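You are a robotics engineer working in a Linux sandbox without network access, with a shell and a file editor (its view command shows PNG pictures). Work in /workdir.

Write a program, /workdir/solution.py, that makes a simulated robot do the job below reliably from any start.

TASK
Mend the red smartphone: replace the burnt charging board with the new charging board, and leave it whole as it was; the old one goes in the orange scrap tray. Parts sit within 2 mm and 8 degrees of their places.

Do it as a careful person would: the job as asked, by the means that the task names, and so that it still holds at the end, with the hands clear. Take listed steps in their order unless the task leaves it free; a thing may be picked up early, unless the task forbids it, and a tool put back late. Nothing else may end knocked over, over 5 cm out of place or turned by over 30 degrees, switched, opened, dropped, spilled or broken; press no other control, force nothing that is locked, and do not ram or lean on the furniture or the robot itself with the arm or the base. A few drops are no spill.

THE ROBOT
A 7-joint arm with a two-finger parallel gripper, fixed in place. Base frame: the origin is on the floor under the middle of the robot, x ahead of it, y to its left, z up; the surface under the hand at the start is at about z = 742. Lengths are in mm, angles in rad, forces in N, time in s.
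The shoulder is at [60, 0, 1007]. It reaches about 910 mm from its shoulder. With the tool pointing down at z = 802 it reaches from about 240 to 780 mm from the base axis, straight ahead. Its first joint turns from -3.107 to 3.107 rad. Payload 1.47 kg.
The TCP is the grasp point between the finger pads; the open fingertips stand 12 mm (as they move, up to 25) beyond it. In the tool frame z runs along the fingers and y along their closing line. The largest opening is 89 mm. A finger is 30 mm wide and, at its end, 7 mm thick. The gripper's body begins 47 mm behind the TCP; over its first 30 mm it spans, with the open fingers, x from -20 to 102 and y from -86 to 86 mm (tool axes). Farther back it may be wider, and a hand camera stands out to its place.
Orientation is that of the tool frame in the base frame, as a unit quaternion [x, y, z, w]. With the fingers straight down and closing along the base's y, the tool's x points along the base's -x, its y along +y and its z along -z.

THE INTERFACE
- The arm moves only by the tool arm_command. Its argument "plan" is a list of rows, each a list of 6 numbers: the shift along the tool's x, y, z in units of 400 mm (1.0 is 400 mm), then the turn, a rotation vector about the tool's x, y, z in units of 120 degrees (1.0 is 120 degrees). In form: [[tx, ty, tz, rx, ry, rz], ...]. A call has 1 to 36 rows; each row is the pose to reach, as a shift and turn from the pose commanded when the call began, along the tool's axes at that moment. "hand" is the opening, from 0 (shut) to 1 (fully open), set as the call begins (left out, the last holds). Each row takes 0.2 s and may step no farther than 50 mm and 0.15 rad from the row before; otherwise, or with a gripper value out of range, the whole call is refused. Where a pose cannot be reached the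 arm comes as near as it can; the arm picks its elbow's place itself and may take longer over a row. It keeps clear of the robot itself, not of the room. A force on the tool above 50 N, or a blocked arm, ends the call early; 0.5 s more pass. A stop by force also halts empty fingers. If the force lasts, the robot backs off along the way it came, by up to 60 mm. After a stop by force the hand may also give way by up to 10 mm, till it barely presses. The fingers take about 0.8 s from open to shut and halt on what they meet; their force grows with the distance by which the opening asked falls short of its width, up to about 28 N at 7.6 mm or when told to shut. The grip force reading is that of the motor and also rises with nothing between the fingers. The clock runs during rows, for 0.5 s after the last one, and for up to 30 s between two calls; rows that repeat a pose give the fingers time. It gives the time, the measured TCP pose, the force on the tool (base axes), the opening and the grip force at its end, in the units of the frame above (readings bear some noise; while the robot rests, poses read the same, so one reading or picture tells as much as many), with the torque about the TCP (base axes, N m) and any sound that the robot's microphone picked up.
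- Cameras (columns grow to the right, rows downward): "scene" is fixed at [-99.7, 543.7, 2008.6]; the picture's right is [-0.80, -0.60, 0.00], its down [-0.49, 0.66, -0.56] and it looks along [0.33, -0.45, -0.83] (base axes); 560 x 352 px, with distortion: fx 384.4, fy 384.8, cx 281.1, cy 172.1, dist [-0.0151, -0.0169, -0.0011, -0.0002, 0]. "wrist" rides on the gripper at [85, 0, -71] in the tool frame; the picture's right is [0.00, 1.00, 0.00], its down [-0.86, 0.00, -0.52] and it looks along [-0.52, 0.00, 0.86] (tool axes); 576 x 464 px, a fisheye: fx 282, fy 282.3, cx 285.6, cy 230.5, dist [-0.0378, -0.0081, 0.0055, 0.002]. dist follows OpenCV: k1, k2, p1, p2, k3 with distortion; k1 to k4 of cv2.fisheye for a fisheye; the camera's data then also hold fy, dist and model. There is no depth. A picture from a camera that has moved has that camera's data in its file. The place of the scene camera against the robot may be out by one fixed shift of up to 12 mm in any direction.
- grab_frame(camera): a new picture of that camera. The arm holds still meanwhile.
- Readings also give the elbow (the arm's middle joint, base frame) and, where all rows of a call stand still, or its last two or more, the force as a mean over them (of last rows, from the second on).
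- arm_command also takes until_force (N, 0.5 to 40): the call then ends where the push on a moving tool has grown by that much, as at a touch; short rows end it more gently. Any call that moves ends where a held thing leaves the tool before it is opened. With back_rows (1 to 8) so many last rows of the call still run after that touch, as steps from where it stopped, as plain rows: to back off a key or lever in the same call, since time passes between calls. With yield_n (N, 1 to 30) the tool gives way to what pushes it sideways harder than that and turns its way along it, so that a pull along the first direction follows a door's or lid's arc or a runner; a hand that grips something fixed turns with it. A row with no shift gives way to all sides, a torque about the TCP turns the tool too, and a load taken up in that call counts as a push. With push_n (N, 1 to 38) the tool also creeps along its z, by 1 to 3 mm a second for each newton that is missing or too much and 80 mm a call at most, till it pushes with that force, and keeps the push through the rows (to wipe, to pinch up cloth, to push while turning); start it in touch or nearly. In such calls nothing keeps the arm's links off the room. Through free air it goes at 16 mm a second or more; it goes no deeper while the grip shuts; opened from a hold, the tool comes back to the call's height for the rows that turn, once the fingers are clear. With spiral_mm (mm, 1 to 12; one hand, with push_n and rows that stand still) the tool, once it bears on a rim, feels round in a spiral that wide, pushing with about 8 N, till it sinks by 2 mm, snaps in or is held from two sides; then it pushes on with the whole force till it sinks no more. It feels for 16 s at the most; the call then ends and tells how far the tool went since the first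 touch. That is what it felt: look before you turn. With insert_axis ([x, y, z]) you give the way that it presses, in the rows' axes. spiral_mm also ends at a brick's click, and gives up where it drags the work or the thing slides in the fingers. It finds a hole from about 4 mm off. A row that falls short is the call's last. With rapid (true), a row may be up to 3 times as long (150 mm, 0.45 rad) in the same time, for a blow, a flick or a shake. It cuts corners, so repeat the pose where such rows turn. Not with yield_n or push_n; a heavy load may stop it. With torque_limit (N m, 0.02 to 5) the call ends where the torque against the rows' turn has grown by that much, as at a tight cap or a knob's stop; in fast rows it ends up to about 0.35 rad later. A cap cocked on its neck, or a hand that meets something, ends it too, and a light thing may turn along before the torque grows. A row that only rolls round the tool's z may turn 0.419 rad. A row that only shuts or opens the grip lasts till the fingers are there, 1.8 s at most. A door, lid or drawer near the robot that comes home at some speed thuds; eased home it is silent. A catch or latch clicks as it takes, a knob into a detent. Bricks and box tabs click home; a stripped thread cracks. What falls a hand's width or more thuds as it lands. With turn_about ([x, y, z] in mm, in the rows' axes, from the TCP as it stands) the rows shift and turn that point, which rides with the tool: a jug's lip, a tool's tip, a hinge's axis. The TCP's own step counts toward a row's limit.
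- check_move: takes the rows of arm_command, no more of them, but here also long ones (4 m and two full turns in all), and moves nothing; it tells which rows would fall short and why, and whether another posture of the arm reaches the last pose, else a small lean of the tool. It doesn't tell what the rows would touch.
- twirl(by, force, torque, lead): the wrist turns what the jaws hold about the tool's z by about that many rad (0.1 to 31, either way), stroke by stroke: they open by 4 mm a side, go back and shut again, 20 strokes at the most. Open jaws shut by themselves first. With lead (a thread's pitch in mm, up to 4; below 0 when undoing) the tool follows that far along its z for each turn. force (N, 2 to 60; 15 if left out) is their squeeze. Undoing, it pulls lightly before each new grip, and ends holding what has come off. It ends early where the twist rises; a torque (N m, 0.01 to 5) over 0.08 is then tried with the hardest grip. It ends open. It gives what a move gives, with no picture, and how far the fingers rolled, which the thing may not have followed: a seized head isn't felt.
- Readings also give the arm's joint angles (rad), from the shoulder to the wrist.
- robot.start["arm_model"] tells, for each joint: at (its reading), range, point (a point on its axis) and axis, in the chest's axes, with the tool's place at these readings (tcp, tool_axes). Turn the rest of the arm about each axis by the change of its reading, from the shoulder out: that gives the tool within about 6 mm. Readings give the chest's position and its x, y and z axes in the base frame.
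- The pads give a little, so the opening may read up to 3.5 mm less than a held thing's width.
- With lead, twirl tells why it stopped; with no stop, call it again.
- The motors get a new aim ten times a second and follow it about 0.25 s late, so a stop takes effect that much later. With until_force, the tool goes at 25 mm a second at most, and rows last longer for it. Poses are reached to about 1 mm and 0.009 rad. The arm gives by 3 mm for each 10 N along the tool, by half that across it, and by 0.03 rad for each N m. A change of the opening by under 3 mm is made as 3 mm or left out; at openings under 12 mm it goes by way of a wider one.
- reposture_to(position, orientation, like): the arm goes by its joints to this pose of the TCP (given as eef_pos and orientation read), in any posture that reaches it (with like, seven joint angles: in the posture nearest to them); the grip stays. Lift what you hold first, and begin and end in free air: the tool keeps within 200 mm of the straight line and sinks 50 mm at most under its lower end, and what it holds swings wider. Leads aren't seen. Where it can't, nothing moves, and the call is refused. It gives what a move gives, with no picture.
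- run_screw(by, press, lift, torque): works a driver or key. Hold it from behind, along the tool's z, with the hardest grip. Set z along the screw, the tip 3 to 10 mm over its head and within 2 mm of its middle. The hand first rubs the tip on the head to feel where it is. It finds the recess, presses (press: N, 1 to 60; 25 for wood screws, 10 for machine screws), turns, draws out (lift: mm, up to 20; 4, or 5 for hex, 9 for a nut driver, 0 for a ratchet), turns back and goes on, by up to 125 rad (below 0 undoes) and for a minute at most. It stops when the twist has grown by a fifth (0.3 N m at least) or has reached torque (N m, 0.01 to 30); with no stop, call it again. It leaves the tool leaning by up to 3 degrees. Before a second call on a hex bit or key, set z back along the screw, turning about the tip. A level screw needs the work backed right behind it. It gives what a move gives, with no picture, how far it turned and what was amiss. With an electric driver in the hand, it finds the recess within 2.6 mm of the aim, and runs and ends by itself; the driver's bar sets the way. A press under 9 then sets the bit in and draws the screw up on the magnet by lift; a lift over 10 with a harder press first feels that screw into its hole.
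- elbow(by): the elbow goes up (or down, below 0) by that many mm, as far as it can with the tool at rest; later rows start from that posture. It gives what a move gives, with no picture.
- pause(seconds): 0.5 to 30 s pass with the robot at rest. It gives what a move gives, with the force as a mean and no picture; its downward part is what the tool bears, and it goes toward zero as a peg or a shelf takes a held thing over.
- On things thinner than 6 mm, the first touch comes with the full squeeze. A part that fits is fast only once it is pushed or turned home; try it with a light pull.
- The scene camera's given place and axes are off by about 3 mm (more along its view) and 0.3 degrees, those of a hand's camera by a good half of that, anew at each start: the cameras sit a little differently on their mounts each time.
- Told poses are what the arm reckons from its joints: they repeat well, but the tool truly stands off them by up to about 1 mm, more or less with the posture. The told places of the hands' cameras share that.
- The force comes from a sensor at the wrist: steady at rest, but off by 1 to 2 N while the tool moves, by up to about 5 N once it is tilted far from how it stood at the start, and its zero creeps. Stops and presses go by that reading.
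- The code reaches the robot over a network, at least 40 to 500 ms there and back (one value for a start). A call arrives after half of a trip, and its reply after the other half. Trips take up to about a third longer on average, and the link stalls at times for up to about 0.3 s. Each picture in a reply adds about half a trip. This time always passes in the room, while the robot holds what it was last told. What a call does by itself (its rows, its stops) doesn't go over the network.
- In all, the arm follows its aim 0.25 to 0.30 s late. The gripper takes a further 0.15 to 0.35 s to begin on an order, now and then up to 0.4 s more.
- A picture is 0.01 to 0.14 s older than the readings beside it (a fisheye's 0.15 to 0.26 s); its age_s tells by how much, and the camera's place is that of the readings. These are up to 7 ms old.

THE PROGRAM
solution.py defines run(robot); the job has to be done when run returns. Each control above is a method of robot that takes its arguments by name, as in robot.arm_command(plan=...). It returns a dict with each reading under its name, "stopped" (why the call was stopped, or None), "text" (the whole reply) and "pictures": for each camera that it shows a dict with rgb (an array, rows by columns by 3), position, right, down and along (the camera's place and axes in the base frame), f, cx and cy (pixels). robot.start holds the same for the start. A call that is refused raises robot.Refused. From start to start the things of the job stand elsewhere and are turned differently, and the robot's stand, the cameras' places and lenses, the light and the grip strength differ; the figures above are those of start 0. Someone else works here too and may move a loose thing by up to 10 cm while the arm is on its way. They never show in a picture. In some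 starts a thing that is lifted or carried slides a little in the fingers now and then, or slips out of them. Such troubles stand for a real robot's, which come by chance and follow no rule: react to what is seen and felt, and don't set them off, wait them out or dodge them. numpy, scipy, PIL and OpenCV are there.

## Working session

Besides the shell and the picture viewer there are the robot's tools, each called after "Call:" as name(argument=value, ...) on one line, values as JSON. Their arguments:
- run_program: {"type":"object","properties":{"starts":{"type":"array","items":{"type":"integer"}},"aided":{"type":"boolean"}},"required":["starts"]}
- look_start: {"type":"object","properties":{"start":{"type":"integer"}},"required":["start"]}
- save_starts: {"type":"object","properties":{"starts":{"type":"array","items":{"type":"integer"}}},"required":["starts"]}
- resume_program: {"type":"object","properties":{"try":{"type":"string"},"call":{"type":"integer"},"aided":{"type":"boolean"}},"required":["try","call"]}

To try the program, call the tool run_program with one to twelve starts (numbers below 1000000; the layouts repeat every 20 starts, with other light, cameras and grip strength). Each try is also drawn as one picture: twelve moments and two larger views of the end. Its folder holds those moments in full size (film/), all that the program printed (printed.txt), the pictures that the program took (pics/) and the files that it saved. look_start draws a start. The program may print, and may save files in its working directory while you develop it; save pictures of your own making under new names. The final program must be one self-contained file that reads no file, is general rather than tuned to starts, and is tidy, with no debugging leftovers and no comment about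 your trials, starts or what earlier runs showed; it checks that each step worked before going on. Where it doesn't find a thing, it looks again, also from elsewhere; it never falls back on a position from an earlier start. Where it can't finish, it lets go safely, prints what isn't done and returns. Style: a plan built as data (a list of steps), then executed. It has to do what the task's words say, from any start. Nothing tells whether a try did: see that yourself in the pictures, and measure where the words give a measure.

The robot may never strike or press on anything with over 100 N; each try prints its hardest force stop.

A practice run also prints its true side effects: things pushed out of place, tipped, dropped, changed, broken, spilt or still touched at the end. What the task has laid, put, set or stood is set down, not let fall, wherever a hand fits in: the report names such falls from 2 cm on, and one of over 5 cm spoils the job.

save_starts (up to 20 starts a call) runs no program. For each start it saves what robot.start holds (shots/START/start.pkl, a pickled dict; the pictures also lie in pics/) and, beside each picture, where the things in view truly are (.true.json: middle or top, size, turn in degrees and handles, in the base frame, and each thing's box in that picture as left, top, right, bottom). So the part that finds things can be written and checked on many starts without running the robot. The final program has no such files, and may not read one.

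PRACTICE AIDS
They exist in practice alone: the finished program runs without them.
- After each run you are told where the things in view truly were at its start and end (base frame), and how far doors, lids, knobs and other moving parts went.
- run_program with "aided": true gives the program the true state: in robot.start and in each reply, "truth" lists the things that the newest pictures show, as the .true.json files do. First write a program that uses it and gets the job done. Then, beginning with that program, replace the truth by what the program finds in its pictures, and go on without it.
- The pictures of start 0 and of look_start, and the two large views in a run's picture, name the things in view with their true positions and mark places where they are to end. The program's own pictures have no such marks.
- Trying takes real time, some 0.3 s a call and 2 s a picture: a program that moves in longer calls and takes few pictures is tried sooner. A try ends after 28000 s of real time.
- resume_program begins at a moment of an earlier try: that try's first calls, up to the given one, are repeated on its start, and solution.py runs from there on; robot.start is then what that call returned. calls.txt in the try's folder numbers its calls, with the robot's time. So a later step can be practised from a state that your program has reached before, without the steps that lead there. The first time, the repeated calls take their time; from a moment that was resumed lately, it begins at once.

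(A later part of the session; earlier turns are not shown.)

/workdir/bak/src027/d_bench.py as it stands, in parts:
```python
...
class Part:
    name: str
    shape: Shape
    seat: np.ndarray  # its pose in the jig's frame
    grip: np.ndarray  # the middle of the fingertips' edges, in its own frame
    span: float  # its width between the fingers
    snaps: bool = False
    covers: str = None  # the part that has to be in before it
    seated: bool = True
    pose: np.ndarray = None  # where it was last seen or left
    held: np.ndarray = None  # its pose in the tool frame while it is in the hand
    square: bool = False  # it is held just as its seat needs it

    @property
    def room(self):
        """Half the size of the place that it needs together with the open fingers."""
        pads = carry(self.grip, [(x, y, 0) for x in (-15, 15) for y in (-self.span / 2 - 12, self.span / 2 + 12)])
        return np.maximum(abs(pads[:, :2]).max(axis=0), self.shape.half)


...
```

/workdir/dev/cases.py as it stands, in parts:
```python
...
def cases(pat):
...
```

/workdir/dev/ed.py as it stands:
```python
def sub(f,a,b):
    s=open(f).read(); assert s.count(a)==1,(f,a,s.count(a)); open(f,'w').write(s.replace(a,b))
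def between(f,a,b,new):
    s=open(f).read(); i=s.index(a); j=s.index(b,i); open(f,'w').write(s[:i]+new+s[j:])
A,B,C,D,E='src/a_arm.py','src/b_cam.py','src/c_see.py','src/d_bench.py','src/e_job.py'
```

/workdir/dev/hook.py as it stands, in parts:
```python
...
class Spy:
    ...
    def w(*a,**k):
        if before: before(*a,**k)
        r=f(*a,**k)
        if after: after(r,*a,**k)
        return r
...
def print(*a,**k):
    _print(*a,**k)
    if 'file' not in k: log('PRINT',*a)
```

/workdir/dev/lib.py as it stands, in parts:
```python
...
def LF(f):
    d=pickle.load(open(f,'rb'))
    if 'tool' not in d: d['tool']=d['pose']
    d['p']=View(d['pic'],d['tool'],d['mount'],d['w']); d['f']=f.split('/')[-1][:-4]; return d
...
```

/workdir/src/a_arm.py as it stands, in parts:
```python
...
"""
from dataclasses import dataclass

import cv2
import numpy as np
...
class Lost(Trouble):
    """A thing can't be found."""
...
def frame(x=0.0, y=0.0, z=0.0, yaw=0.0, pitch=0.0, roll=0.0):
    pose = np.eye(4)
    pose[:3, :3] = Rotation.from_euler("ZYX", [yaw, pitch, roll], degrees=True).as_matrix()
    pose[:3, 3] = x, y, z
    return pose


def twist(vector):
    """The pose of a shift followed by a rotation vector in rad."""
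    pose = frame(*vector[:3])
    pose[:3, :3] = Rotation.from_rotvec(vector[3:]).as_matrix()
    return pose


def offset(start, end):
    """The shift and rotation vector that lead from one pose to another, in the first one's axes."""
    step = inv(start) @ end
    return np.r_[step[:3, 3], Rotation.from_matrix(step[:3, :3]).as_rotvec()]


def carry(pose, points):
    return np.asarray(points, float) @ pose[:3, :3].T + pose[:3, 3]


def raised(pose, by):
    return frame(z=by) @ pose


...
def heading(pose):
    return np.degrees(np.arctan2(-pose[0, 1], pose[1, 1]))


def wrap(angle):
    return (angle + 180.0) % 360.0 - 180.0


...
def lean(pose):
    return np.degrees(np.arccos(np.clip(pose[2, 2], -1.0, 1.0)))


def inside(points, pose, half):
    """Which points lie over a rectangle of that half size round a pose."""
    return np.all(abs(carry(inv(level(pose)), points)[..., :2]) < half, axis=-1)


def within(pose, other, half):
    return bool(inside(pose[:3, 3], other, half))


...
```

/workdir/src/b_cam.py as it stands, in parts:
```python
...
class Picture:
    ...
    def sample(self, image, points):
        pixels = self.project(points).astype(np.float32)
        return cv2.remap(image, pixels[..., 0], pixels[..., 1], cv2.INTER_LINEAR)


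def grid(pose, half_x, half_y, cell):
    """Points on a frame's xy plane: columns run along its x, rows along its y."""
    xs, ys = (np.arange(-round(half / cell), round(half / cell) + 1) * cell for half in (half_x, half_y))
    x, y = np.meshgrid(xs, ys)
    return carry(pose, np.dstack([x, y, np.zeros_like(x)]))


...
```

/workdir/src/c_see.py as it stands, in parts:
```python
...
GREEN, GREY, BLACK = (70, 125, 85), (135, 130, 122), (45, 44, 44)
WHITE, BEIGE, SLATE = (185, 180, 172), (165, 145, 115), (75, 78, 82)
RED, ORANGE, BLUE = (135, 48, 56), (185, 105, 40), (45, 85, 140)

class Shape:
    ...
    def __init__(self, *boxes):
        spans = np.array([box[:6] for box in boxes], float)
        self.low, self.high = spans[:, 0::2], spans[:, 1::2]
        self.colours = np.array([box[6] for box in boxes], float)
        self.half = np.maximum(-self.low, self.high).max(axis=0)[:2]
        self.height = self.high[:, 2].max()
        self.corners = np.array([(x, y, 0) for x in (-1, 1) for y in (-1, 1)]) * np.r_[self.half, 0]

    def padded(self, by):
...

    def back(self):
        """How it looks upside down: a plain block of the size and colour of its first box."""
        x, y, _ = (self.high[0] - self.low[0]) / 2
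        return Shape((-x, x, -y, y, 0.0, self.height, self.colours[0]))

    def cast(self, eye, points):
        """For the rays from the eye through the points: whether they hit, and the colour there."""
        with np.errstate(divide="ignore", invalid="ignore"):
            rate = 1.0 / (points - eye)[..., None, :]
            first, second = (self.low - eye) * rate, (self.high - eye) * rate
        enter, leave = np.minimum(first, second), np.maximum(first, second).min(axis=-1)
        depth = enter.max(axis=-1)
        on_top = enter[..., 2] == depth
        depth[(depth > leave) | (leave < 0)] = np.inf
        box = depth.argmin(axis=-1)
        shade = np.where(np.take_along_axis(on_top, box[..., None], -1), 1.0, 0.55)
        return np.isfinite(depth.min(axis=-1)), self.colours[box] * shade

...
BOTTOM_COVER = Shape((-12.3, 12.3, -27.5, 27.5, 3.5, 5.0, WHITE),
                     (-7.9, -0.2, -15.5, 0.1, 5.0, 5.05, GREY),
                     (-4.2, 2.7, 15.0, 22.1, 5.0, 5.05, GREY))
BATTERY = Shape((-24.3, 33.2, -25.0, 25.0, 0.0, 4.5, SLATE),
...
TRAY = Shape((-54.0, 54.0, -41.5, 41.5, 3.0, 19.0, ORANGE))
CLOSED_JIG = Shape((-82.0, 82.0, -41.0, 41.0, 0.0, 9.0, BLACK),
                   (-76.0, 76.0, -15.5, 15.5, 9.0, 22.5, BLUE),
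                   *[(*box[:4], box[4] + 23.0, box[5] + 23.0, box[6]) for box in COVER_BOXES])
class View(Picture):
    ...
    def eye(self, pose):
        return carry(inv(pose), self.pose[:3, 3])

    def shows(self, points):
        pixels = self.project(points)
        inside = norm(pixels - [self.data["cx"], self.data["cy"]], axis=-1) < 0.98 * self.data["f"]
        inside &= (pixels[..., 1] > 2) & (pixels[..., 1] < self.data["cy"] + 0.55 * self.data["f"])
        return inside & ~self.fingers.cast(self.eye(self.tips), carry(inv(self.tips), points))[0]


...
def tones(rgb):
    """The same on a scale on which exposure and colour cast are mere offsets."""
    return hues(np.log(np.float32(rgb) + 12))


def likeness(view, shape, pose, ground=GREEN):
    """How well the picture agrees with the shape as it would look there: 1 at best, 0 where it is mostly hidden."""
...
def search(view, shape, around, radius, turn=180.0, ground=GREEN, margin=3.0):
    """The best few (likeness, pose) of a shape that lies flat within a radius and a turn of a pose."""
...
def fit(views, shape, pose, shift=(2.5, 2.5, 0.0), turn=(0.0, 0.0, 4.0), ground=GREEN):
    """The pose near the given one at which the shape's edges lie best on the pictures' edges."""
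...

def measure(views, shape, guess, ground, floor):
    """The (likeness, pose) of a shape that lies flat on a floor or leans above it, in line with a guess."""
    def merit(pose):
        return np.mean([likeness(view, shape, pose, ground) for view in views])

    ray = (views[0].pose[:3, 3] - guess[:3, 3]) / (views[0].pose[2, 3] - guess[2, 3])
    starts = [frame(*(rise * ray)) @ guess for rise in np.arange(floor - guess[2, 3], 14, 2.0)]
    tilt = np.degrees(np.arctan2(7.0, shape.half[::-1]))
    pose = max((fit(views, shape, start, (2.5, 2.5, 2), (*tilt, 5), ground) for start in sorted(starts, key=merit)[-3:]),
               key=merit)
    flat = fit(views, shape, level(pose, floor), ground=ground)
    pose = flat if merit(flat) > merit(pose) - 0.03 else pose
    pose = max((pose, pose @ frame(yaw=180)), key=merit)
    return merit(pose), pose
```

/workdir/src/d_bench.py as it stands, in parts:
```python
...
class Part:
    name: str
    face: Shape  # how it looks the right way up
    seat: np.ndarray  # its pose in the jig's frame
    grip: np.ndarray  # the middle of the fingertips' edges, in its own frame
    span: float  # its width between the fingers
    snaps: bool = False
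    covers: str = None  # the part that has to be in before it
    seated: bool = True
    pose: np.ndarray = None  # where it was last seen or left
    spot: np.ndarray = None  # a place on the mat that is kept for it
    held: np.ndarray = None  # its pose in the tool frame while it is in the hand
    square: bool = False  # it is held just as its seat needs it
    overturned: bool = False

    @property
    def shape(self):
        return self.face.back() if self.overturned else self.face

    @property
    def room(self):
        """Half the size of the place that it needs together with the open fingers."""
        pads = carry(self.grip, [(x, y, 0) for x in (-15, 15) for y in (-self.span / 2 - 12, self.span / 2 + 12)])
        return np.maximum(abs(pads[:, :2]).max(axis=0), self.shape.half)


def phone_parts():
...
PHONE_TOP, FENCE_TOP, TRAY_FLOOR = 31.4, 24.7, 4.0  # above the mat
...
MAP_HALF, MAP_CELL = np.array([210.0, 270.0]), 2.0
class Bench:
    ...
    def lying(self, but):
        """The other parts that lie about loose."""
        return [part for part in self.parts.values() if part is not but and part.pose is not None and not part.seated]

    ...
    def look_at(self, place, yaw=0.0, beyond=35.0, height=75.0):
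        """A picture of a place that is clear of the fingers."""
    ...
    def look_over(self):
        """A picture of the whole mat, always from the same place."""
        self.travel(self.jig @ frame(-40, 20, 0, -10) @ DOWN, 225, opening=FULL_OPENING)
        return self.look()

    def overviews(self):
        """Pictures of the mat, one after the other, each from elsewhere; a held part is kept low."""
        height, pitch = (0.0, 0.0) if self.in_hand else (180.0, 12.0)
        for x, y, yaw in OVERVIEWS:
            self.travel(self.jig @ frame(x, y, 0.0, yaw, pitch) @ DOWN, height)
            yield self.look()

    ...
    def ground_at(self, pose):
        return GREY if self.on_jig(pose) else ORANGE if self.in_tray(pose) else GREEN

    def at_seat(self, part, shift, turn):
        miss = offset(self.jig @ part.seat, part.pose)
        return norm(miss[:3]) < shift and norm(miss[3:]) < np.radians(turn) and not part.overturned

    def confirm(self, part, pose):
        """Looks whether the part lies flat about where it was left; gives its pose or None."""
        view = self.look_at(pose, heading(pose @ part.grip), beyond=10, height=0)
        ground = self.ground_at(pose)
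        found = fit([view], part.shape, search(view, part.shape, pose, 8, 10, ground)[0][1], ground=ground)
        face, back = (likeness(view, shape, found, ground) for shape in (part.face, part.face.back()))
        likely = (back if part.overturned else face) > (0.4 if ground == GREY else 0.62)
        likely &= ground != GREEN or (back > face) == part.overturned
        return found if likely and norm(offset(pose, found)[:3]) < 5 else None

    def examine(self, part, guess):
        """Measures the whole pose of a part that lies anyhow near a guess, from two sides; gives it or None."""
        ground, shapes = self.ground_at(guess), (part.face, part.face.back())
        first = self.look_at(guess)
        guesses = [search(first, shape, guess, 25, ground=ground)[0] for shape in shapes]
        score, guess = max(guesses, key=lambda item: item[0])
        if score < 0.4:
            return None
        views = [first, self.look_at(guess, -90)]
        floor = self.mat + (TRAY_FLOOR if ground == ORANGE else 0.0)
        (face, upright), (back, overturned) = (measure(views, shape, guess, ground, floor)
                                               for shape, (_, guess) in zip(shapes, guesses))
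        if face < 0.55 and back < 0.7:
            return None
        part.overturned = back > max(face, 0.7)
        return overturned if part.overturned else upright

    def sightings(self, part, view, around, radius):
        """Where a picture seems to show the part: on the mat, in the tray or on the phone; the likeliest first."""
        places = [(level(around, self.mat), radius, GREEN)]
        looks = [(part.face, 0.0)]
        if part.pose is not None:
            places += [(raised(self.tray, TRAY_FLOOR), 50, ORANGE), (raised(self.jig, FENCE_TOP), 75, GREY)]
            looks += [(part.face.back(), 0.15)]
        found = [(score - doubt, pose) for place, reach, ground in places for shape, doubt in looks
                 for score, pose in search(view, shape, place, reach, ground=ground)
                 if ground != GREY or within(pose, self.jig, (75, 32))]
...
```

```bash
cd /workdir/dev && cat > loc.py <<'EOF'
HALF_TURNS = np.array([np.diag(signs) for signs in ((1, 1, 1), (-1, -1, 1), (1, -1, -1), (-1, 1, -1))], float)
K=dict(m0=0.035,hue=0.35,br=0.8,wr=1.0,N=4000,prior=0.03)
def skin(self,count=260):
    """Points spread over the surface, with their normals and the boxes that they lie on."""
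    random = np.random.default_rng(0)
    faces = [(box, axis, side) for box in range(len(self.low)) for axis in range(3) for side in (-1, 1)]
    size = self.high - self.low
    area = np.array([size[box].prod() / size[box, axis] for box, axis, _ in faces])
    picks = np.searchsorted(area.cumsum(), (np.arange(count) + 0.5) / count * area.sum())
    box, axis, side = np.array(faces)[picks].T
    normals = np.eye(3)[axis] * side[:, None]
    share = (np.arange(count)[:, None] * [0.8192, 0.671, 0.5497]) % 1
    points = self.low[box] + size[box] * np.where(normals != 0, normals > 0, share)
    probe = (points + 0.02 * normals)[:, None]
    bare = ~np.all((probe > self.low - [0, 0, 0.35] * (normals[:, None, 2:] > 0)) & (probe < self.high), axis=2).any(axis=1)
    return points[bare], normals[bare], box[bare], area.sum() / count
def rims(self):
    low, high = self.low[0], self.high[0]; out = []
    for along in range(3):
        a, b = np.delete(np.arange(3), along)
        count = int(np.ceil(10 * (high - low)[along] / (high - low).max()))
        for sa in (-1, 1):
            for sb in (-1, 1):
                for share in 0.07 + 0.86 * (np.arange(count) + 0.5) / count:
                    na, nb, way = sa * np.eye(3)[a], sb * np.eye(3)[b], np.eye(3)[along]
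                    out.append(((low + high) / 2 + (high - low) * ((na + nb) / 2 + (share - 0.5) * way), way * (high - low)[along] / count, na, nb))
    return np.array(out).transpose(1, 0, 2)
class Evidence:
    def __init__(s, view, shape, around, reach):
        s.cell = max(0.5, shape.half.max() / 70); s.around = around; s.eye = view.eye(around)
        pts = grid(around, reach, reach, s.cell); s.n = len(pts)
        rgb = view.sample(view.rgb, pts)
        im = cv2.GaussianBlur(tones(rgb), (0, 0), 1.0)
        gy, gx = np.gradient(im, axis=(0, 1))
        power = (gx * gx + gy * gy).sum(-1)
        shown = cv2.resize(np.float32(view.shows(pts[::3, ::3])), (s.n, s.n))
        s.edges = np.dstack([(gx * gx - gy * gy).sum(-1), 2 * (gx * gy).sum(-1)]) * (shown / (cv2.dilate(power, np.ones((5, 5))) + (K['m0']) ** 2))[..., None]
        s.match = np.vstack([(np.exp(-(((im - tones(c)) / [K['br'], K['hue'], K['hue']]) ** 2).sum(-1)) - 0.4) * shown for c in shape.colours]).astype(np.float32)
        s.skin = skin(shape); s.rims = rims(shape); s.area = 4 * shape.half.prod()
    def pixels(s, points):
        return np.float32((s.eye[:2] + (points[..., :2] - s.eye[:2]) * (s.eye[2] / (s.eye[2] - points[..., 2:]))) / s.cell + s.n // 2)
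    def score(s, turns, places, blur):
        sigma = blur / s.cell
        edges = cv2.GaussianBlur(s.edges, (0, 0), sigma) * np.hypot(1, sigma)
        sight = s.eye - places; sight /= norm(sight, axis=1, keepdims=True); sight = np.einsum('nij,ni->nj', turns, sight)
        T = turns.transpose(0, 2, 1)
        points, ways, na, nb = s.rims
        px = s.pixels(points @ T + places[:, None]); d = s.pixels((points + ways) @ T + places[:, None]) - px
        length = norm(d, axis=-1) + 1e-6; w = length * ((sight @ na.T) * (sight @ nb.T) < 0)
        e = cv2.remap(edges, px, None, cv2.INTER_LINEAR)
        e = (e[..., 0] * (d[..., 1] ** 2 - d[..., 0] ** 2) - 2 * e[..., 1] * d[..., 0] * d[..., 1]) / length ** 2
        edge = (np.clip(e, 0, 1) * w).sum(1) / w.sum(1)
        points, normals, box, area = s.skin
        px = np.clip(s.pixels(points @ T + places[:, None]), 0, s.n - 1); px[..., 1] += box * s.n
        m = cv2.remap(s.match, px, None, cv2.INTER_LINEAR)
        region = (m * np.maximum(sight @ normals.T, 0)).sum(1) * area / s.area
        return edge, region
def locate(views, shape, around, floor, seed=0, spread=8):
    random = np.random.default_rng(seed)
    ev = [Evidence(v, shape, around, norm(shape.half) + 40) for v in views]
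    middle = np.array([0, 0, shape.height / 2]); half = np.r_[shape.half, shape.height / 2]
    def merit(turns, centres, blur):
        parts = np.mean([e.score(turns, centres - turns @ middle, blur) for e in ev], axis=0)
        sunk = np.maximum(floor - around[2, 3] - 1 - centres[:, 2] + abs(turns[:, 2]) @ half, 0)
        return parts[0] + K['wr'] * parts[1] - 0.05 * sunk + K['prior'] * np.maximum(turns[:, 2, 2], 0), parts
    found = []
    for lie in (frame(), frame(pitch=90), frame(roll=90)):
        n = K['N']
        turns = (Rotation.from_rotvec(random.normal(size=(n, 3)) * [0.25, 0.25, 0]) * Rotation.from_rotvec(random.uniform(-np.pi, np.pi, (n, 1)) * [0, 0, 1])).as_matrix() @ lie[:3, :3] @ HALF_TURNS[random.integers(4, size=n)]
        centres = np.c_[random.normal(size=(n, 2)) * spread, floor - around[2, 3] + abs(turns[:, 2]) @ half + 30 * random.random(n) ** 3]
        for step in np.geomspace(3.5, 0.25, 18) * np.sqrt(half.max() / 25):
            scores, parts = merit(turns, centres, max(step * 0.8, 0.5))
            keep = np.argsort(-scores)[:max(int(60*step),20)]
            best = scores[keep[0]], turns[keep[0]], centres[keep[0]], parts[:, keep[0]]
            n = 1200; picks = np.resize(keep, n); noise = random.normal(size=(n, 6)) * step * (random.random((n, 6)) < 0.6); noise[:len(keep)] = 0
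            lever = np.sqrt((half ** 2).sum() - half ** 2)
            turns = turns[picks] @ Rotation.from_rotvec(noise[:, 3:] * 1.3 / np.maximum(lever, 8)).as_matrix()
            turns[-150:] = turns[-150:] @ HALF_TURNS[random.integers(4, size=150)]
            centres = centres[picks] + noise[:, :3]
        found.append(best)
    score, turn, centre, parts = max(found, key=lambda f: f[0])
    pose = frame(*(centre - turn @ middle)); pose[:3, :3] = turn
    return score, around @ pose, parts, [f[0] for f in found]
EOF
cat > t_loc.py <<'EOF'
exec(open('cases.py').read().split("if __name__")[0]); exec(open('loc.py').read())
from multiprocessing import Pool
cv2.setNumThreads(1)
P=phone_parts(); pat=os.environ.get('RUNS','033'); C=[(i,k) for i,k in enumerate(cases(pat)) if len(k['close'])==2]
for a in sys.argv[1:]:
    if '=' in a: K[a.split('=')[0]]=eval(a.split('=')[1])
sel=[int(a) for a in sys.argv[1:] if a.isdigit()]
if sel: C=[c for c in C if c[0] in sel]
def one(a):
    i,k=a; ds=[LF(f) for f in k['close']]; jig=ds[0]['jig']; s=P[k['name']].face; c=jig[:3,3].round()+k['c']; c[2]=jig[2,3]+k['c'][2]
    r=np.random.default_rng(i); t0=time.time()
    m,pose,parts,al=locate([d['p'] for d in ds],s,frame(*(c[:2]+r.normal(size=2)*5),jig[2,3]+10),jig[2,3])
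    e=carry(pose,(0,0,s.height/2))-c; bad=norm(e)>3.5 or abs(lean(pose)-k['tilt'])>10
    return bad,f"{i} {k['name']} t{int(k['tilt'])}->{lean(pose):.0f} e{e.round().astype(int)} yaw{wrap(heading(pose)-k['yaw']):.0f} m{m:.2f} {parts} {np.array(al)}",m,time.time()-t0
R=Pool(2).map(one,C)
for b,t,m,_ in R:
    if b or sel: print('BAD' if b else '',t)
print(len(R),'bad',sum(r[0] for r in R),'merit ok',np.percentile([r[2] for r in R if not r[0]],[0,10,50]),'time',np.mean([r[3] for r in R]).round(1))
EOF
OMP_NUM_THREADS=1 python3 t_loc.py
```

```text
BAD 6 speaker t180->166 e[0 0 1] yaw179 m1.29 [0.88 0.42] [1.29 1.29 1.29]
BAD 7 speaker t0->12 e[0 0 3] yaw2 m1.18 [0.82 0.33] [1.18 1.18 1.18]
BAD 13 speaker t0->13 e[0 0 2] yaw1 m1.12 [0.75 0.34] [1.12 1.12 1.12]
BAD 35 burnt board t180->5 e[0 0 4] yaw-180 m1.12 [0.91 0.18] [1.12 0.84 0.72]
BAD 39 bottom cover t180->2 e[-1  0  0] yaw180 m1.36 [0.85 0.48] [1.36 1.35 0.95]
BAD 41 speaker t0->18 e[0 0 2] yaw-2 m1.10 [0.77 0.29] [1.1 1.1 1.1]
BAD 49 speaker t0->11 e[0 0 1] yaw1 m1.18 [0.79 0.36] [1.18 1.18 1.18]
BAD 73 speaker t67->172 e[  5 -13 -10] yaw-71 m1.06 [0.54 0.52] [1.06 0.97 1.06]
BAD 74 speaker t58->173 e[  4 -12 -10] yaw-69 m1.02 [0.51 0.51] [1.02 1.02 1.02]
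BAD 75 speaker t0->174 e[15 -6 -3] yaw18 m0.99 [0.45 0.54] [0.99 0.99 0.91]
59 bad 10 merit ok [0.79 0.86 1.09] time 4.2
```

```bash
cd /workdir && python3 - <<'EOF'
exec(open('dev/ed.py').read())
sub(A,'''def twist(vector):
    """The pose of a shift followed by a rotation vector in rad."""
    pose = frame(*vector[:3])
    pose[:3, :3] = Rotation.from_rotvec(vector[3:]).as_matrix()
    return pose
''','''def twist(vector):
    """The pose of a shift followed by a rotation vector in rad; several rows give several poses."""
    pose = np.tile(np.eye(4), (*vector.shape[:-1], 1, 1))
    pose[..., :3, 3], pose[..., :3, :3] = vector[..., :3], Rotation.from_rotvec(vector[..., 3:]).as_matrix()
    return pose
''')
sub(A,'''    return np.asarray(points, float) @ pose[:3, :3].T + pose[:3, 3]
''','''    """Points of a frame in the axes that its pose is given in; several poses give several sets."""
    shift = pose[:3, 3] if pose.ndim == 2 else pose[:, None, :3, 3]
    return np.asarray(points, float) @ pose[..., :3, :3].swapaxes(-1, -2) + shift
''')
sub(A,'''from dataclasses import dataclass
''','''from dataclasses import dataclass
from itertools import product
''')
sub(C,'''        self.corners = np.array([(x, y, 0) for x in (-1, 1) for y in (-1, 1)]) * np.r_[self.half, 0]
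''','''        self.corners = np.array(list(product((-1, 1), (-1, 1), (0, 1)))) * np.r_[self.half, self.height]
        self.middle = frame(z=self.height / 2)
''')
between(C,"    def back(self):","    def cast(","")
s=open(C).read(); s=s[:s.index("def measure(")]
s+='''# ---------------------------------------------------------------- things that lie anyhow

HALF_TURNS = np.array([frame(), frame(yaw=180), frame(pitch=180), frame(roll=180)])
CUBE = np.array(list(product([-1, *np.linspace(-0.85, 0.85, 7), 1], repeat=3)))  # a lattice through a box


def colour_match(tone, colour):
    return np.exp(-(((tone - tones(colour)) / np.float32([0.8, 0.35, 0.35])) ** 2).sum(axis=-1))


class Clues:
    """What speaks for a shape in a picture, whatever it lies on: edges along its body's, and its colours within."""

    def __init__(self, view, shape, place):
        self.cell, self.eye = max(0.5, shape.half.max() / 70), view.pose[:3, 3]
        reach = norm(shape.half) + 40
        points = grid(frame(*place[:3, 3]), reach, reach, self.cell)
        self.corner = points[0, 0]
        self.shown = cv2.resize(np.float32(view.shows(points[::3, ::3])), points.shape[:2])
        self.image = cv2.GaussianBlur(tones(view.sample(view.rgb, points)), (0, 0), 1)
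        down, right = np.gradient(self.image, axis=(0, 1))
        strongest = cv2.dilate((right ** 2 + down ** 2).sum(axis=2), np.ones((5, 5))) + 0.035 ** 2
        # An edge is a complex number of twice its angle; faint ones count as much as strong ones.
        edges = ((down - 1j * right) ** 2).sum(axis=2) * self.shown / strongest
        self.edges = np.float32(np.dstack([edges.real, edges.imag]))

        size, outer = shape.high[0] - shape.low[0], abs(CUBE) == 1
        body, normals = shape.low[0] + size * (CUBE + 1) / 2, CUBE * outer
        on_face, on_edge = outer.sum(axis=1) == 1, outer.sum(axis=1) == 2
        self.skin, self.areas = body[on_face], normals[on_face] * size[2] / size / 49
        printed = shape.cast(np.array([0.01, 0.01, 1e4]), self.skin)[1]
        self.colours = np.where(self.areas[:, 2:] > 0, printed, shape.colours[0])
        self.rims, self.ways, self.sides = body[on_edge], ~outer[on_edge] * size / 7, normals[on_edge]

    def _pixels(self, poses, points):
        rays = carry(poses, points) - self.eye
        places = self.eye[:2] + rays[..., :2] * (self.corner[2] - self.eye[2]) / rays[..., 2:]
        return np.float32((places - self.corner[:2]) / self.cell)

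    def weigh(self, poses, blur=0.5):
        """The merit of each pose: up to 1 for the outline and 0.6 for the colours."""
        sight = (inv(poses) @ np.r_[self.eye, 1])[:, :3]
        sight /= norm(sight, axis=1, keepdims=True)
        pixels = self._pixels(poses, self.rims)
        ways = (self._pixels(poses, self.rims + self.ways) - pixels) @ np.complex64([1, 1j]) + 1e-6
        lengths = abs(ways) * (abs(sight @ self.sides.T) < abs(sight) @ abs(self.sides.T) - 1e-9)
        edges = cv2.GaussianBlur(self.edges, (0, 0), blur / self.cell) * np.float32(np.hypot(1, blur / self.cell))
        edges = cv2.remap(edges, pixels, None, cv2.INTER_LINEAR) @ np.complex64([1, 1j])
        outline = np.average(np.clip((edges * ways.conj() / ways).real, 0, 1), axis=1, weights=lengths)
        pixels = self._pixels(poses, self.skin)
        tone, shown = (cv2.remap(image, pixels, None, cv2.INTER_LINEAR) for image in (self.image, self.shown))
        facing = np.maximum(sight @ self.areas.T, 0) * shown
        return outline + (facing * (colour_match(tone, self.colours) - 0.4)).sum(axis=1)


def locate(views, shape, place, floor):
    """The (merit, pose) of a shape near a place: flat on a floor, leaning, overturned or on edge."""
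    random = np.random.default_rng(0)
    clues = [Clues(view, shape, place) for view in views]
    half = np.r_[shape.half, shape.height / 2]
    levers = np.maximum(np.sqrt(half @ half - half ** 2), 8) / 1.3
    leeway = 6 + 0.4 * half.max()

    def merits(centres, blur):
        sunk = np.maximum(floor - 1 - centres[:, 2, 3] + abs(centres[:, 2, :3]) @ half, 0)
        astray = np.maximum(norm(centres[:, :2, 3] - place[:2, 3], axis=1) / leeway - 1, 0)
        seen = np.mean([clue.weigh(centres @ inv(shape.middle), blur) for clue in clues], axis=0)
        return seen - 0.05 * sunk - 0.3 * astray + 0.03 * np.maximum(centres[:, 2, 2], 0)

    def breed(lie, loose):
        """Keeps the best of many random poses and varies them, less and less."""
        free = np.array([1, 1, loose, loose, loose, 1])
        centres = frame(*place[:2, 3]) @ twist(random.normal(size=(3000, 6)) * [8, 8, 0, 0.25, 0.25, 0] * free)
        centres = centres @ twist(random.random((3000, 1)) * [0, 0, 0, 0, 0, 2 * np.pi]) @ lie
        centres[:, 2, 3] = floor + abs(centres[:, 2, :3]) @ half + 30 * loose * random.random(3000) ** 3
        for step in np.geomspace(3.5, 0.25, 16) * np.sqrt(half.max() / 25):
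            centres[::6] = centres[::6] @ random.choice(HALF_TURNS, len(centres[::6]))
            scores = merits(centres, max(0.8 * step, 0.5))
            best = centres[np.argsort(-scores)[:int(max(50 * step, 20))]]
            changes = random.normal(size=(800, 6)) * (random.random((800, 6)) < 0.6) * free / np.r_[1, 1, 1, levers]
            centres = np.vstack([np.resize(best, (800, 4, 4)) @ twist(step * changes), best])
        return scores.max() + 0.1 * (not loose), best[0] @ inv(shape.middle)

    return max([breed(frame(), False)] + [breed(lie, True) for lie in (frame(), frame(pitch=90), frame(roll=90))],
               key=lambda item: item[0])
'''
open(C,'w').write(s)
EOF
cd dev && cat > t_loc.py <<'EOF'
exec(open('cases.py').read().split("if __name__")[0])
from multiprocessing import Pool
cv2.setNumThreads(1)
P=phone_parts(); pat=os.environ.get('RUNS','033'); C=[(i,k) for i,k in enumerate(cases(pat)) if len(k['close'])==2]
sel=[int(a) for a in sys.argv[1:] if a.isdigit()]
if sel: C=[c for c in C if c[0] in sel]
def one(a):
    i,k=a; ds=[LF(f) for f in k['close']]; jig=ds[0]['jig']; s=P[k['name']].face; c=jig[:3,3].round()+k['c']; c[2]=jig[2,3]+k['c'][2]
    r=np.random.default_rng(i); t0=time.time(); vs=[d['p'] for d in ds]
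    tr=ds[0]['tray']; g=GREY if within(frame(*c),jig,CLOSED_JIG.half) else ORANGE if within(frame(*c),tr,TRAY.half-5) else GREEN
    m,pose=locate(vs,s,frame(*(c[:2]+r.normal(size=2)*4),jig[2,3]+10),jig[2,3]+4*(g==ORANGE))
    e=carry(pose,(0,0,s.height/2))-c; flat=min(k['tilt'],180-k['tilt'])<1 and k['c'][2]<6.5; gotflat=min(lean(pose),180-lean(pose))<.1
    bad=norm(e)>3.5 or abs(lean(pose)-k['tilt'])>10 or flat!=gotflat
    lk=[np.mean([likeness(v,s,pose@s.middle@h@inv(s.middle),g) for v in vs]) for h in HALF_TURNS]
    a,b=(Clues(LF(k[x])['p'],s,pose).weigh(pose[None],1.0)[0] for x in ('after','before'))
    return bad,f"{i} {k['name']} t{int(k['tilt'])}->{lean(pose):.0f} e{e.round().astype(int)} yaw{wrap(heading(pose)-k['yaw']):.0f} m{m:.2f} lk{np.array(lk)} gain {a:.2f}-{b:.2f}",m,time.time()-t0,a-b
R=Pool(2).map(one,C)
for b,t,m,_,g in R:
    if b or sel or g<.3: print('BAD' if b else '',t)
print(len(R),'bad',sum(r[0] for r in R),'merit ok',np.percentile([r[2] for r in R if not r[0]],[0,10,50]),'time',np.mean([r[3] for r in R]).round(1))
EOF
OMP_NUM_THREADS=1 python3 t_loc.py
```

```text
BAD 7 speaker t0->18 e[0 0 2] yaw1 m1.15 lk[0.94 0.63 0.5  0.5 ] gain 0.89--0.36
BAD 17 burnt board t4->0 e[0 0 2] yaw-1 m1.31 lk[0.86 0.75 0.77 0.77] gain 1.09-1.03
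BAD 39 bottom cover t180->0 e[-1  0  1] yaw-0 m1.39 lk[0.89 0.89 0.88 0.88] gain 1.42--0.34
BAD 41 speaker t0->18 e[0 0 2] yaw-2 m1.08 lk[0.77 0.58 0.29 0.29] gain 0.62--0.31
 45 new board t180->180 e[0 1 0] yaw179 m0.93 lk[0.2  0.19 0.14 0.1 ] gain 0.60-0.37
BAD 47 battery t0->0 e[9 0 0] yaw-180 m1.36 lk[0.35 0.23 0.2  0.39] gain 1.38--0.17
 52 bottom cover t0->0 e[0 0 1] yaw0 m1.54 lk[0.9  0.86 0.78 0.78] gain 1.49-1.48
BAD 73 speaker t67->87 e[-2 13 -9] yaw18 m0.82 lk[ 0.1   0.05 -0.03 -0.  ] gain 0.62-0.62
BAD 74 speaker t58->168 e[  4 -11  -9] yaw-69 m0.92 lk[-0.26 -0.26  0.18  0.09] gain 0.75-0.87
BAD 75 speaker t0->142 e[ 5  1 15] yaw-67 m0.91 lk[0.12 0.12 0.02 0.02] gain 0.78-0.78
59 bad 8 merit ok [0.76 0.93 1.12] time 6.5
```

```bash
cd /workdir && python3 - <<'EOF'
exec(open('dev/ed.py').read())
sub(C,"        self.middle = frame(z=self.height / 2)\n","        self.middle = frame(*(self.low[0] + self.high[0])[:2] / 2, self.height / 2)  # of its first box, the body\n")
sub(C,'''(-7.9, -0.2, -15.5, 0.1, 5.0, 5.05, GREY),
                     (-4.2, 2.7, 15.0, 22.1, 5.0, 5.05, GREY))''','''(-7.9, -0.2, -15.5, 0.1, 5.0, 5.05, PRINT),
                     (-4.2, 2.7, 15.0, 22.1, 5.0, 5.05, PRINT))''')
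sub(C,"RED, ORANGE, BLUE = (135, 48, 56), (185, 105, 40), (45, 85, 140)","RED, ORANGE, BLUE, PRINT = (135, 48, 56), (185, 105, 40), (45, 85, 140), (105, 102, 97)")
s=open(C).read(); s=s[:s.index("def locate(")]
s+='''def locate(views, change, shape, place, floor, ground):
    """The pose of a shape near a place: flat on a floor, leaning, overturned or on edge.

    Besides close views it takes two pictures from before and after, and tells how much more the later one shows it.
    """
    random = np.random.default_rng(0)
    clues = [Clues(view, shape, place) for view in (*views, *change)]
    half = np.r_[shape.half, shape.height / 2]
    levers = np.maximum(np.sqrt(half @ half - half ** 2), 8) / 1.3

    def judge(centres, blur=0.5):
        *close, before, after = (clue.weigh(centres @ inv(shape.middle), blur) for clue in clues)
        news = after - np.maximum(before, 0)
        sunk = np.maximum(floor - 1 - centres[:, 2, 3] + abs(centres[:, 2, :3]) @ half, 0)
        astray = np.maximum(norm(centres[:, :2, 3] - place[:2, 3], axis=1) / (6 + 0.4 * half.max()) - 1, 0)
        return np.mean(close, axis=0) + 0.4 * np.clip(news, -0.5, 0.5) - 0.05 * sunk - 0.3 * astray, news

    def breed(lie, loose):
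        """Keeps the best of many random poses and varies them, less and less."""
        free = np.array([1, 1, loose, loose, loose, 1])
        centres = frame(*place[:2, 3]) @ twist(random.normal(size=(2000, 6)) * [7, 7, 0, 0.25, 0.25, 0] * free)
        centres = centres @ twist(random.random((2000, 1)) * [0, 0, 0, 0, 0, 2 * np.pi]) @ lie
        centres[:, 2, 3] = floor + abs(centres[:, 2, :3]) @ half + 30 * loose * random.random(2000) ** 3
        for step in np.geomspace(3.5, 0.25, 16) * np.sqrt(half.max() / 25):
            centres[::6] = centres[::6] @ random.choice(HALF_TURNS, len(centres[::6]))
            best = centres[np.argsort(-judge(centres, max(0.8 * step, 0.5))[0])[:int(max(35 * step, 12))]]
            changes = random.normal(size=(500, 6)) * (random.random((500, 6)) < 0.6) * free / np.r_[1, 1, 1, levers]
            centres = np.vstack([np.resize(best, (500, 4, 4)) @ twist(step * changes), best])
        return best[0]

    found = np.array([breed(frame(), False), *(breed(lie, True) for lie in (frame(), frame(pitch=90), frame(roll=90)))])
    merits, news = judge(found)
    merits[0] += 0.05 + 2 / half.max()  # things mostly lie flat
    poses = found[merits.argmax()] @ HALF_TURNS @ inv(shape.middle)
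    looks = np.array([np.mean([likeness(view, shape, pose, ground) for view in views]) for pose in poses])
    return poses[looks.argmax()], looks.max(), news[merits.argmax()], merits, looks
'''
open(C,'w').write(s)
s=open('dev/t_loc.py').read()
s=s.replace("m,pose=locate(vs,s,frame(*(c[:2]+r.normal(size=2)*4),jig[2,3]+10),jig[2,3]+4*(g==ORANGE))","pose,look,news,M,lk=locate(vs,[LF(k[x])['p'] for x in ('before','after')],s,frame(*(c[:2]+r.normal(size=2)*3),jig[2,3]+10),jig[2,3]+4*(g==ORANGE),g); m=M.max()")
i=s.index("    lk=[np"); j=s.index("    return bad")
s=s[:i]+s[j:]
s=s.replace("m{m:.2f} lk{np.array(lk)} gain {a:.2f}-{b:.2f}\",m,time.time()-t0,a-b","m{M} lk{lk} news {news:.2f}\",m,time.time()-t0,news")
s=s.replace("or flat!=gotflat","or flat!=gotflat or (k['tilt']<45 and abs(wrap(heading(pose)-k['yaw']))>6)")
open('dev/t_loc.py','w').write(s)
EOF
cd dev; OMP_NUM_THREADS=1 python3 t_loc.py
```

```text
BAD 17 burnt board t4->0 e[-1  0  2] yaw-1 m[1.33 1.22 1.22 0.58] lk[0.86 0.74 0.77 0.77] news 0.08
 45 new board t180->180 e[0 1 0] yaw179 m[1.03 0.91 0.91 0.67] lk[0.2  0.19 0.14 0.1 ] news 0.19
 52 bottom cover t0->0 e[0 0 1] yaw0 m[1.53 1.44 1.42 0.9 ] lk[0.89 0.82 0.78 0.78] news 0.02
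BAD 73 speaker t67->0 e[  2 -13 -15] yaw-162 m[0.97 0.86 0.79 0.86] lk[-0.13 -0.13  0.17  0.2 ] news 0.03
BAD 74 speaker t58->0 e[  4 -13 -15] yaw-70 m[0.99 0.91 0.88 0.88] lk[-0.2  -0.2   0.22  0.25] news -0.03
BAD 75 speaker t0->19 e[ 0  0 -2] yaw2 m[1.02 1.04 1.   1.04] lk[ 0.48  0.15 -0.29 -0.29] news 0.50
BAD 76 speaker t41->0 e[ 0 -1 -4] yaw-3 m[1.22 1.2  1.2  0.98] lk[0.68 0.48 0.22 0.22] news 0.80
59 bad 5 merit ok [0.95 1.09 1.37] time 9.0
```

```bash
cd /workdir && python3 - <<'EOF'
exec(open('dev/ed.py').read())
sub(C,'''    return poses[looks.argmax()], looks.max(), news[merits.argmax()], merits, looks
''','''    return poses[looks.argmax()], looks.max(), news[merits.argmax()]
''')
sub(C,'''    """The pose of a shape near a place: flat on a floor, leaning, overturned or on edge.

    Besides close views it takes two pictures from before and after, and tells how much more the later one shows it.
    """''','''    """Finds a shape near a place, be it flat on a floor, leaning, overturned or on edge.

    Gives its pose, its likeness in the close views, and how much better the later picture of a change shows it.
    """''')
sub(C,'''        centres = frame(*place[:2, 3]) @ twist(random.normal(size=(2000, 6)) * [7, 7, 0, 0.25, 0.25, 0] * free)
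''','''        centres = frame(*place[:2, 3]) @ twist(random.normal(size=(2000, 6)) * spread * free)
''')
sub(C,'''        astray = np.maximum(norm(centres[:, :2, 3] - place[:2, 3], axis=1) / (6 + 0.4 * half.max()) - 1, 0)
''','''        astray = np.maximum(norm(centres[:, :2, 3] - place[:2, 3], axis=1) / (1.8 * spread[0]) - 1, 0)
''')
sub(C,'''
    def judge(centres''','''    spread = np.r_[[3 + 0.3 * half.max()] * 2, 0, 0.25, 0.25, 0]

    def judge(centres''')
sub(C,"reach = norm(shape.half) + 40","reach = 1.5 * norm(shape.half) + 30")
s=open(D).read(); s=s[:s.index("    def at_seat(")]
s+='''    def at_seat(self, part, shift, turn):
        miss = offset(self.jig @ part.seat, part.pose)
        return norm(miss[:3]) < shift and norm(miss[3:]) < np.radians(turn)

    def confirm(self, part):
        """Looks whether the part lies flat, face up, about where it was left; gives its pose or None."""
        shape, pose = part.shape, part.pose
        view = self.look_at(pose, heading(pose @ part.grip), beyond=10, height=0)
        ground = self.ground_at(pose)
        found = fit([view], shape, search(view, shape, pose, 8, 10, ground)[0][1], ground=ground)
        face, back = (likeness(view, shape, found @ shape.middle @ turn @ inv(shape.middle), ground)
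                      for turn in HALF_TURNS[::2])
        likely = face > (0.4 if ground == GREY else 0.62) and (ground != GREEN or face > back)
        return found if likely and norm(offset(pose, found)[:3]) < 5 else None

    def examine(self, part, guess, change):
        """Looks at a place from two sides; gives how far it is to be trusted that the part is there, and its pose."""
        ground = self.ground_at(guess)
        views = [self.look_at(guess, yaw) for yaw in (0, -90)]
        pose, looks, news = locate(views, change, part.shape, guess, self.mat + TRAY_FLOOR * (ground == ORANGE), ground)
        if lean(pose) < 1:
            pose = fit(views, part.shape, pose, ground=ground)
        # A plain back looks like many things, so its looks count only where the part is known to have been.
        known = lean(pose) < 45 or part.pose is not None and within(pose, part.pose, 8)
        return max(news, 2 * looks - 1 if known else 0), pose

    def turned_up(self, part, before, after):
        """Places where the later picture shows something new of the part's colours; the likeliest first."""
        points = self.cells + np.where(inside(self.cells, self.jig, CLOSED_JIG.half), 18, 4)[..., None] * [0, 0, 1]
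        then, now = (tones(view.sample(cv2.GaussianBlur(view.rgb, (0, 0), 1), points)) for view in (before, after))
        news = np.minimum(norm(now - then, axis=-1) / 0.15, 1) ** 2 * after.shows(points)
        news *= np.max([colour_match(now, colour) for colour in part.shape.colours], axis=0)
        news = cv2.GaussianBlur(news, (0, 0), 0.6 * part.shape.half.min() / MAP_CELL)
        places = []
        while len(places) < 3 and news.max() > 0.15:
            places.append(frame(*points.reshape(-1, 3)[news.argmax()]))
            news[inside(points, places[-1], part.shape.half.max() + 8)] = 0
        return places

    def sightings(self, part, view):
        """Places where a picture seems to show the part's face, on the mat or in the tray; the likeliest first."""
        found = search(view, part.shape, self.jig, 260)
        if self.tray is not None:
            found += search(view, part.shape, raised(self.tray, TRAY_FLOOR), 50, ground=ORANGE)
        return [pose for score, pose in sorted(found, key=lambda item: -item[0])
                if score > 0.45 and not any(within(pose, other.pose, other.shape.half) for other in self.lying(but=part))]

    def seek(self, part):
        """The pose of a part that is not as it was left; the mat is looked over from one place after another."""
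        change = self.before, self.look_over()
        first = self.turned_up(part, *change) + ([] if part.pose is None else [part.pose])
        rounds = (self.sightings(part, view) for view in self.overviews())
        for guesses in chain([first + self.sightings(part, change[1])], rounds):
            found = [(0.18, None)]
            for guess in guesses:
                found.append(self.examine(part, guess, change))
                if found[-1][0] > 0.45:
                    break
            _, pose = max(found, key=lambda item: item[0])
            if pose is not None:
                return pose
        raise Lost(f"the {part.name} is nowhere to be seen")

    def find(self, part):
        """Brings the pose of a part up to date."""
        pose = self.confirm(part) if part.pose is not None and lean(part.pose) < 1 else None
        part.pose = self.seek(part) if pose is None else pose
        part.seated = self.at_seat(part, 3.0 if part.snaps else 1.8, 5)
'''
open(D,'w').write(s)
sub(A,"from itertools import product","from itertools import chain, product")
sub(D,"    face: Shape  # how it looks the right way up\n","    shape: Shape\n")
between(D,"    overturned: bool = False","    @property\n    def room","\n")
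EOF
cd dev; cat > t_up.py <<'EOF'
exec(open('cases.py').read().split("if __name__")[0])
P=phone_parts()
class FB(Bench):
    def __init__(s): pass
R=[]
for i,k in enumerate(cases(os.environ.get('RUNS','033'))):
    a,b=LF(k['after']),LF(k['before']); B=FB(); B.jig=a['jig']; B.cells=grid(B.jig,*MAP_HALF,MAP_CELL); p=P[k['name']]
    pl=B.turned_up(p,b['p'],a['p']); c=B.jig[:3,3].round()+k['c']; e=np.array([norm((q[:3,3]-c)[:2]) for q in pl]); lim=3+.3*p.shape.half.max()
    R.append(len(e) and e[0]<lim)
    if not R[-1]: print(i,k['name'],int(k['tilt']),e.round())
print(sum(R),len(R))
EOF
python3 t_up.py
```

```text
0 new board 180 [ 80.  12. 105.]
1 new board 180 [14. 25. 61.]
2 new board 180 [303.  10. 325.]
3 new board 90 [343.   9. 364.]
4 battery cover 6 [ 60. 221.  70.]
5 battery 8 [116.   4.  79.]
8 new board 158 [40. 14. 25.]
9 new board 180 [ 37. 237.  62.]
10 new board 180 [ 20.  67. 193.]
11 new board 180 [ 12. 319. 290.]
12 new board 0 [318. 295. 252.]
15 battery cover 0 [41.]
16 battery cover 0 [45.]
17 burnt board 4 [354. 432. 363.]
18 battery 5 [81.  7. 42.]
19 battery 0 [132.   2. 104.]
20 speaker 90 [ 97.  83. 383.]
21 speaker 90 [132. 117.   2.]
35 burnt board 180 [ 15.  19. 124.]
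36 battery 9 [17. 26.]
42 new board 144 [136.  18.  17.]
43 new board 145 [ 98.  66. 102.]
44 new board 132 [102.   1.  73.]
45 new board 180 [156. 116.  10.]
46 battery 12 [63.  5. 46.]
47 battery 0 [76.  4. 62.]
48 battery 0 [78.  2. 94.]
52 bottom cover 0 [230. 244. 235.]
53 bottom cover 9 [ 12. 242. 244.]
54 bottom cover 9 [ 14. 248.  28.]
60 battery cover 22 [91. 31. 50.]
61 battery cover 19 [97. 13. 66.]
62 battery cover 18 [98. 16. 63.]
63 battery cover 17 [100.  17.  63.]
64 battery cover 17 [102.  16.  64.]
65 battery cover 16 [104.  17.  63.]
70 bottom cover 180 [ 69. 156. 208.]
73 speaker 67 [30.  4. 42.]
74 speaker 58 [28. 39.  2.]
75 speaker 0 [32. 47.  1.]
76 speaker 41 [42.  1. 52.]
77 burnt board 0 [ 15.  19. 142.]
37 79
```

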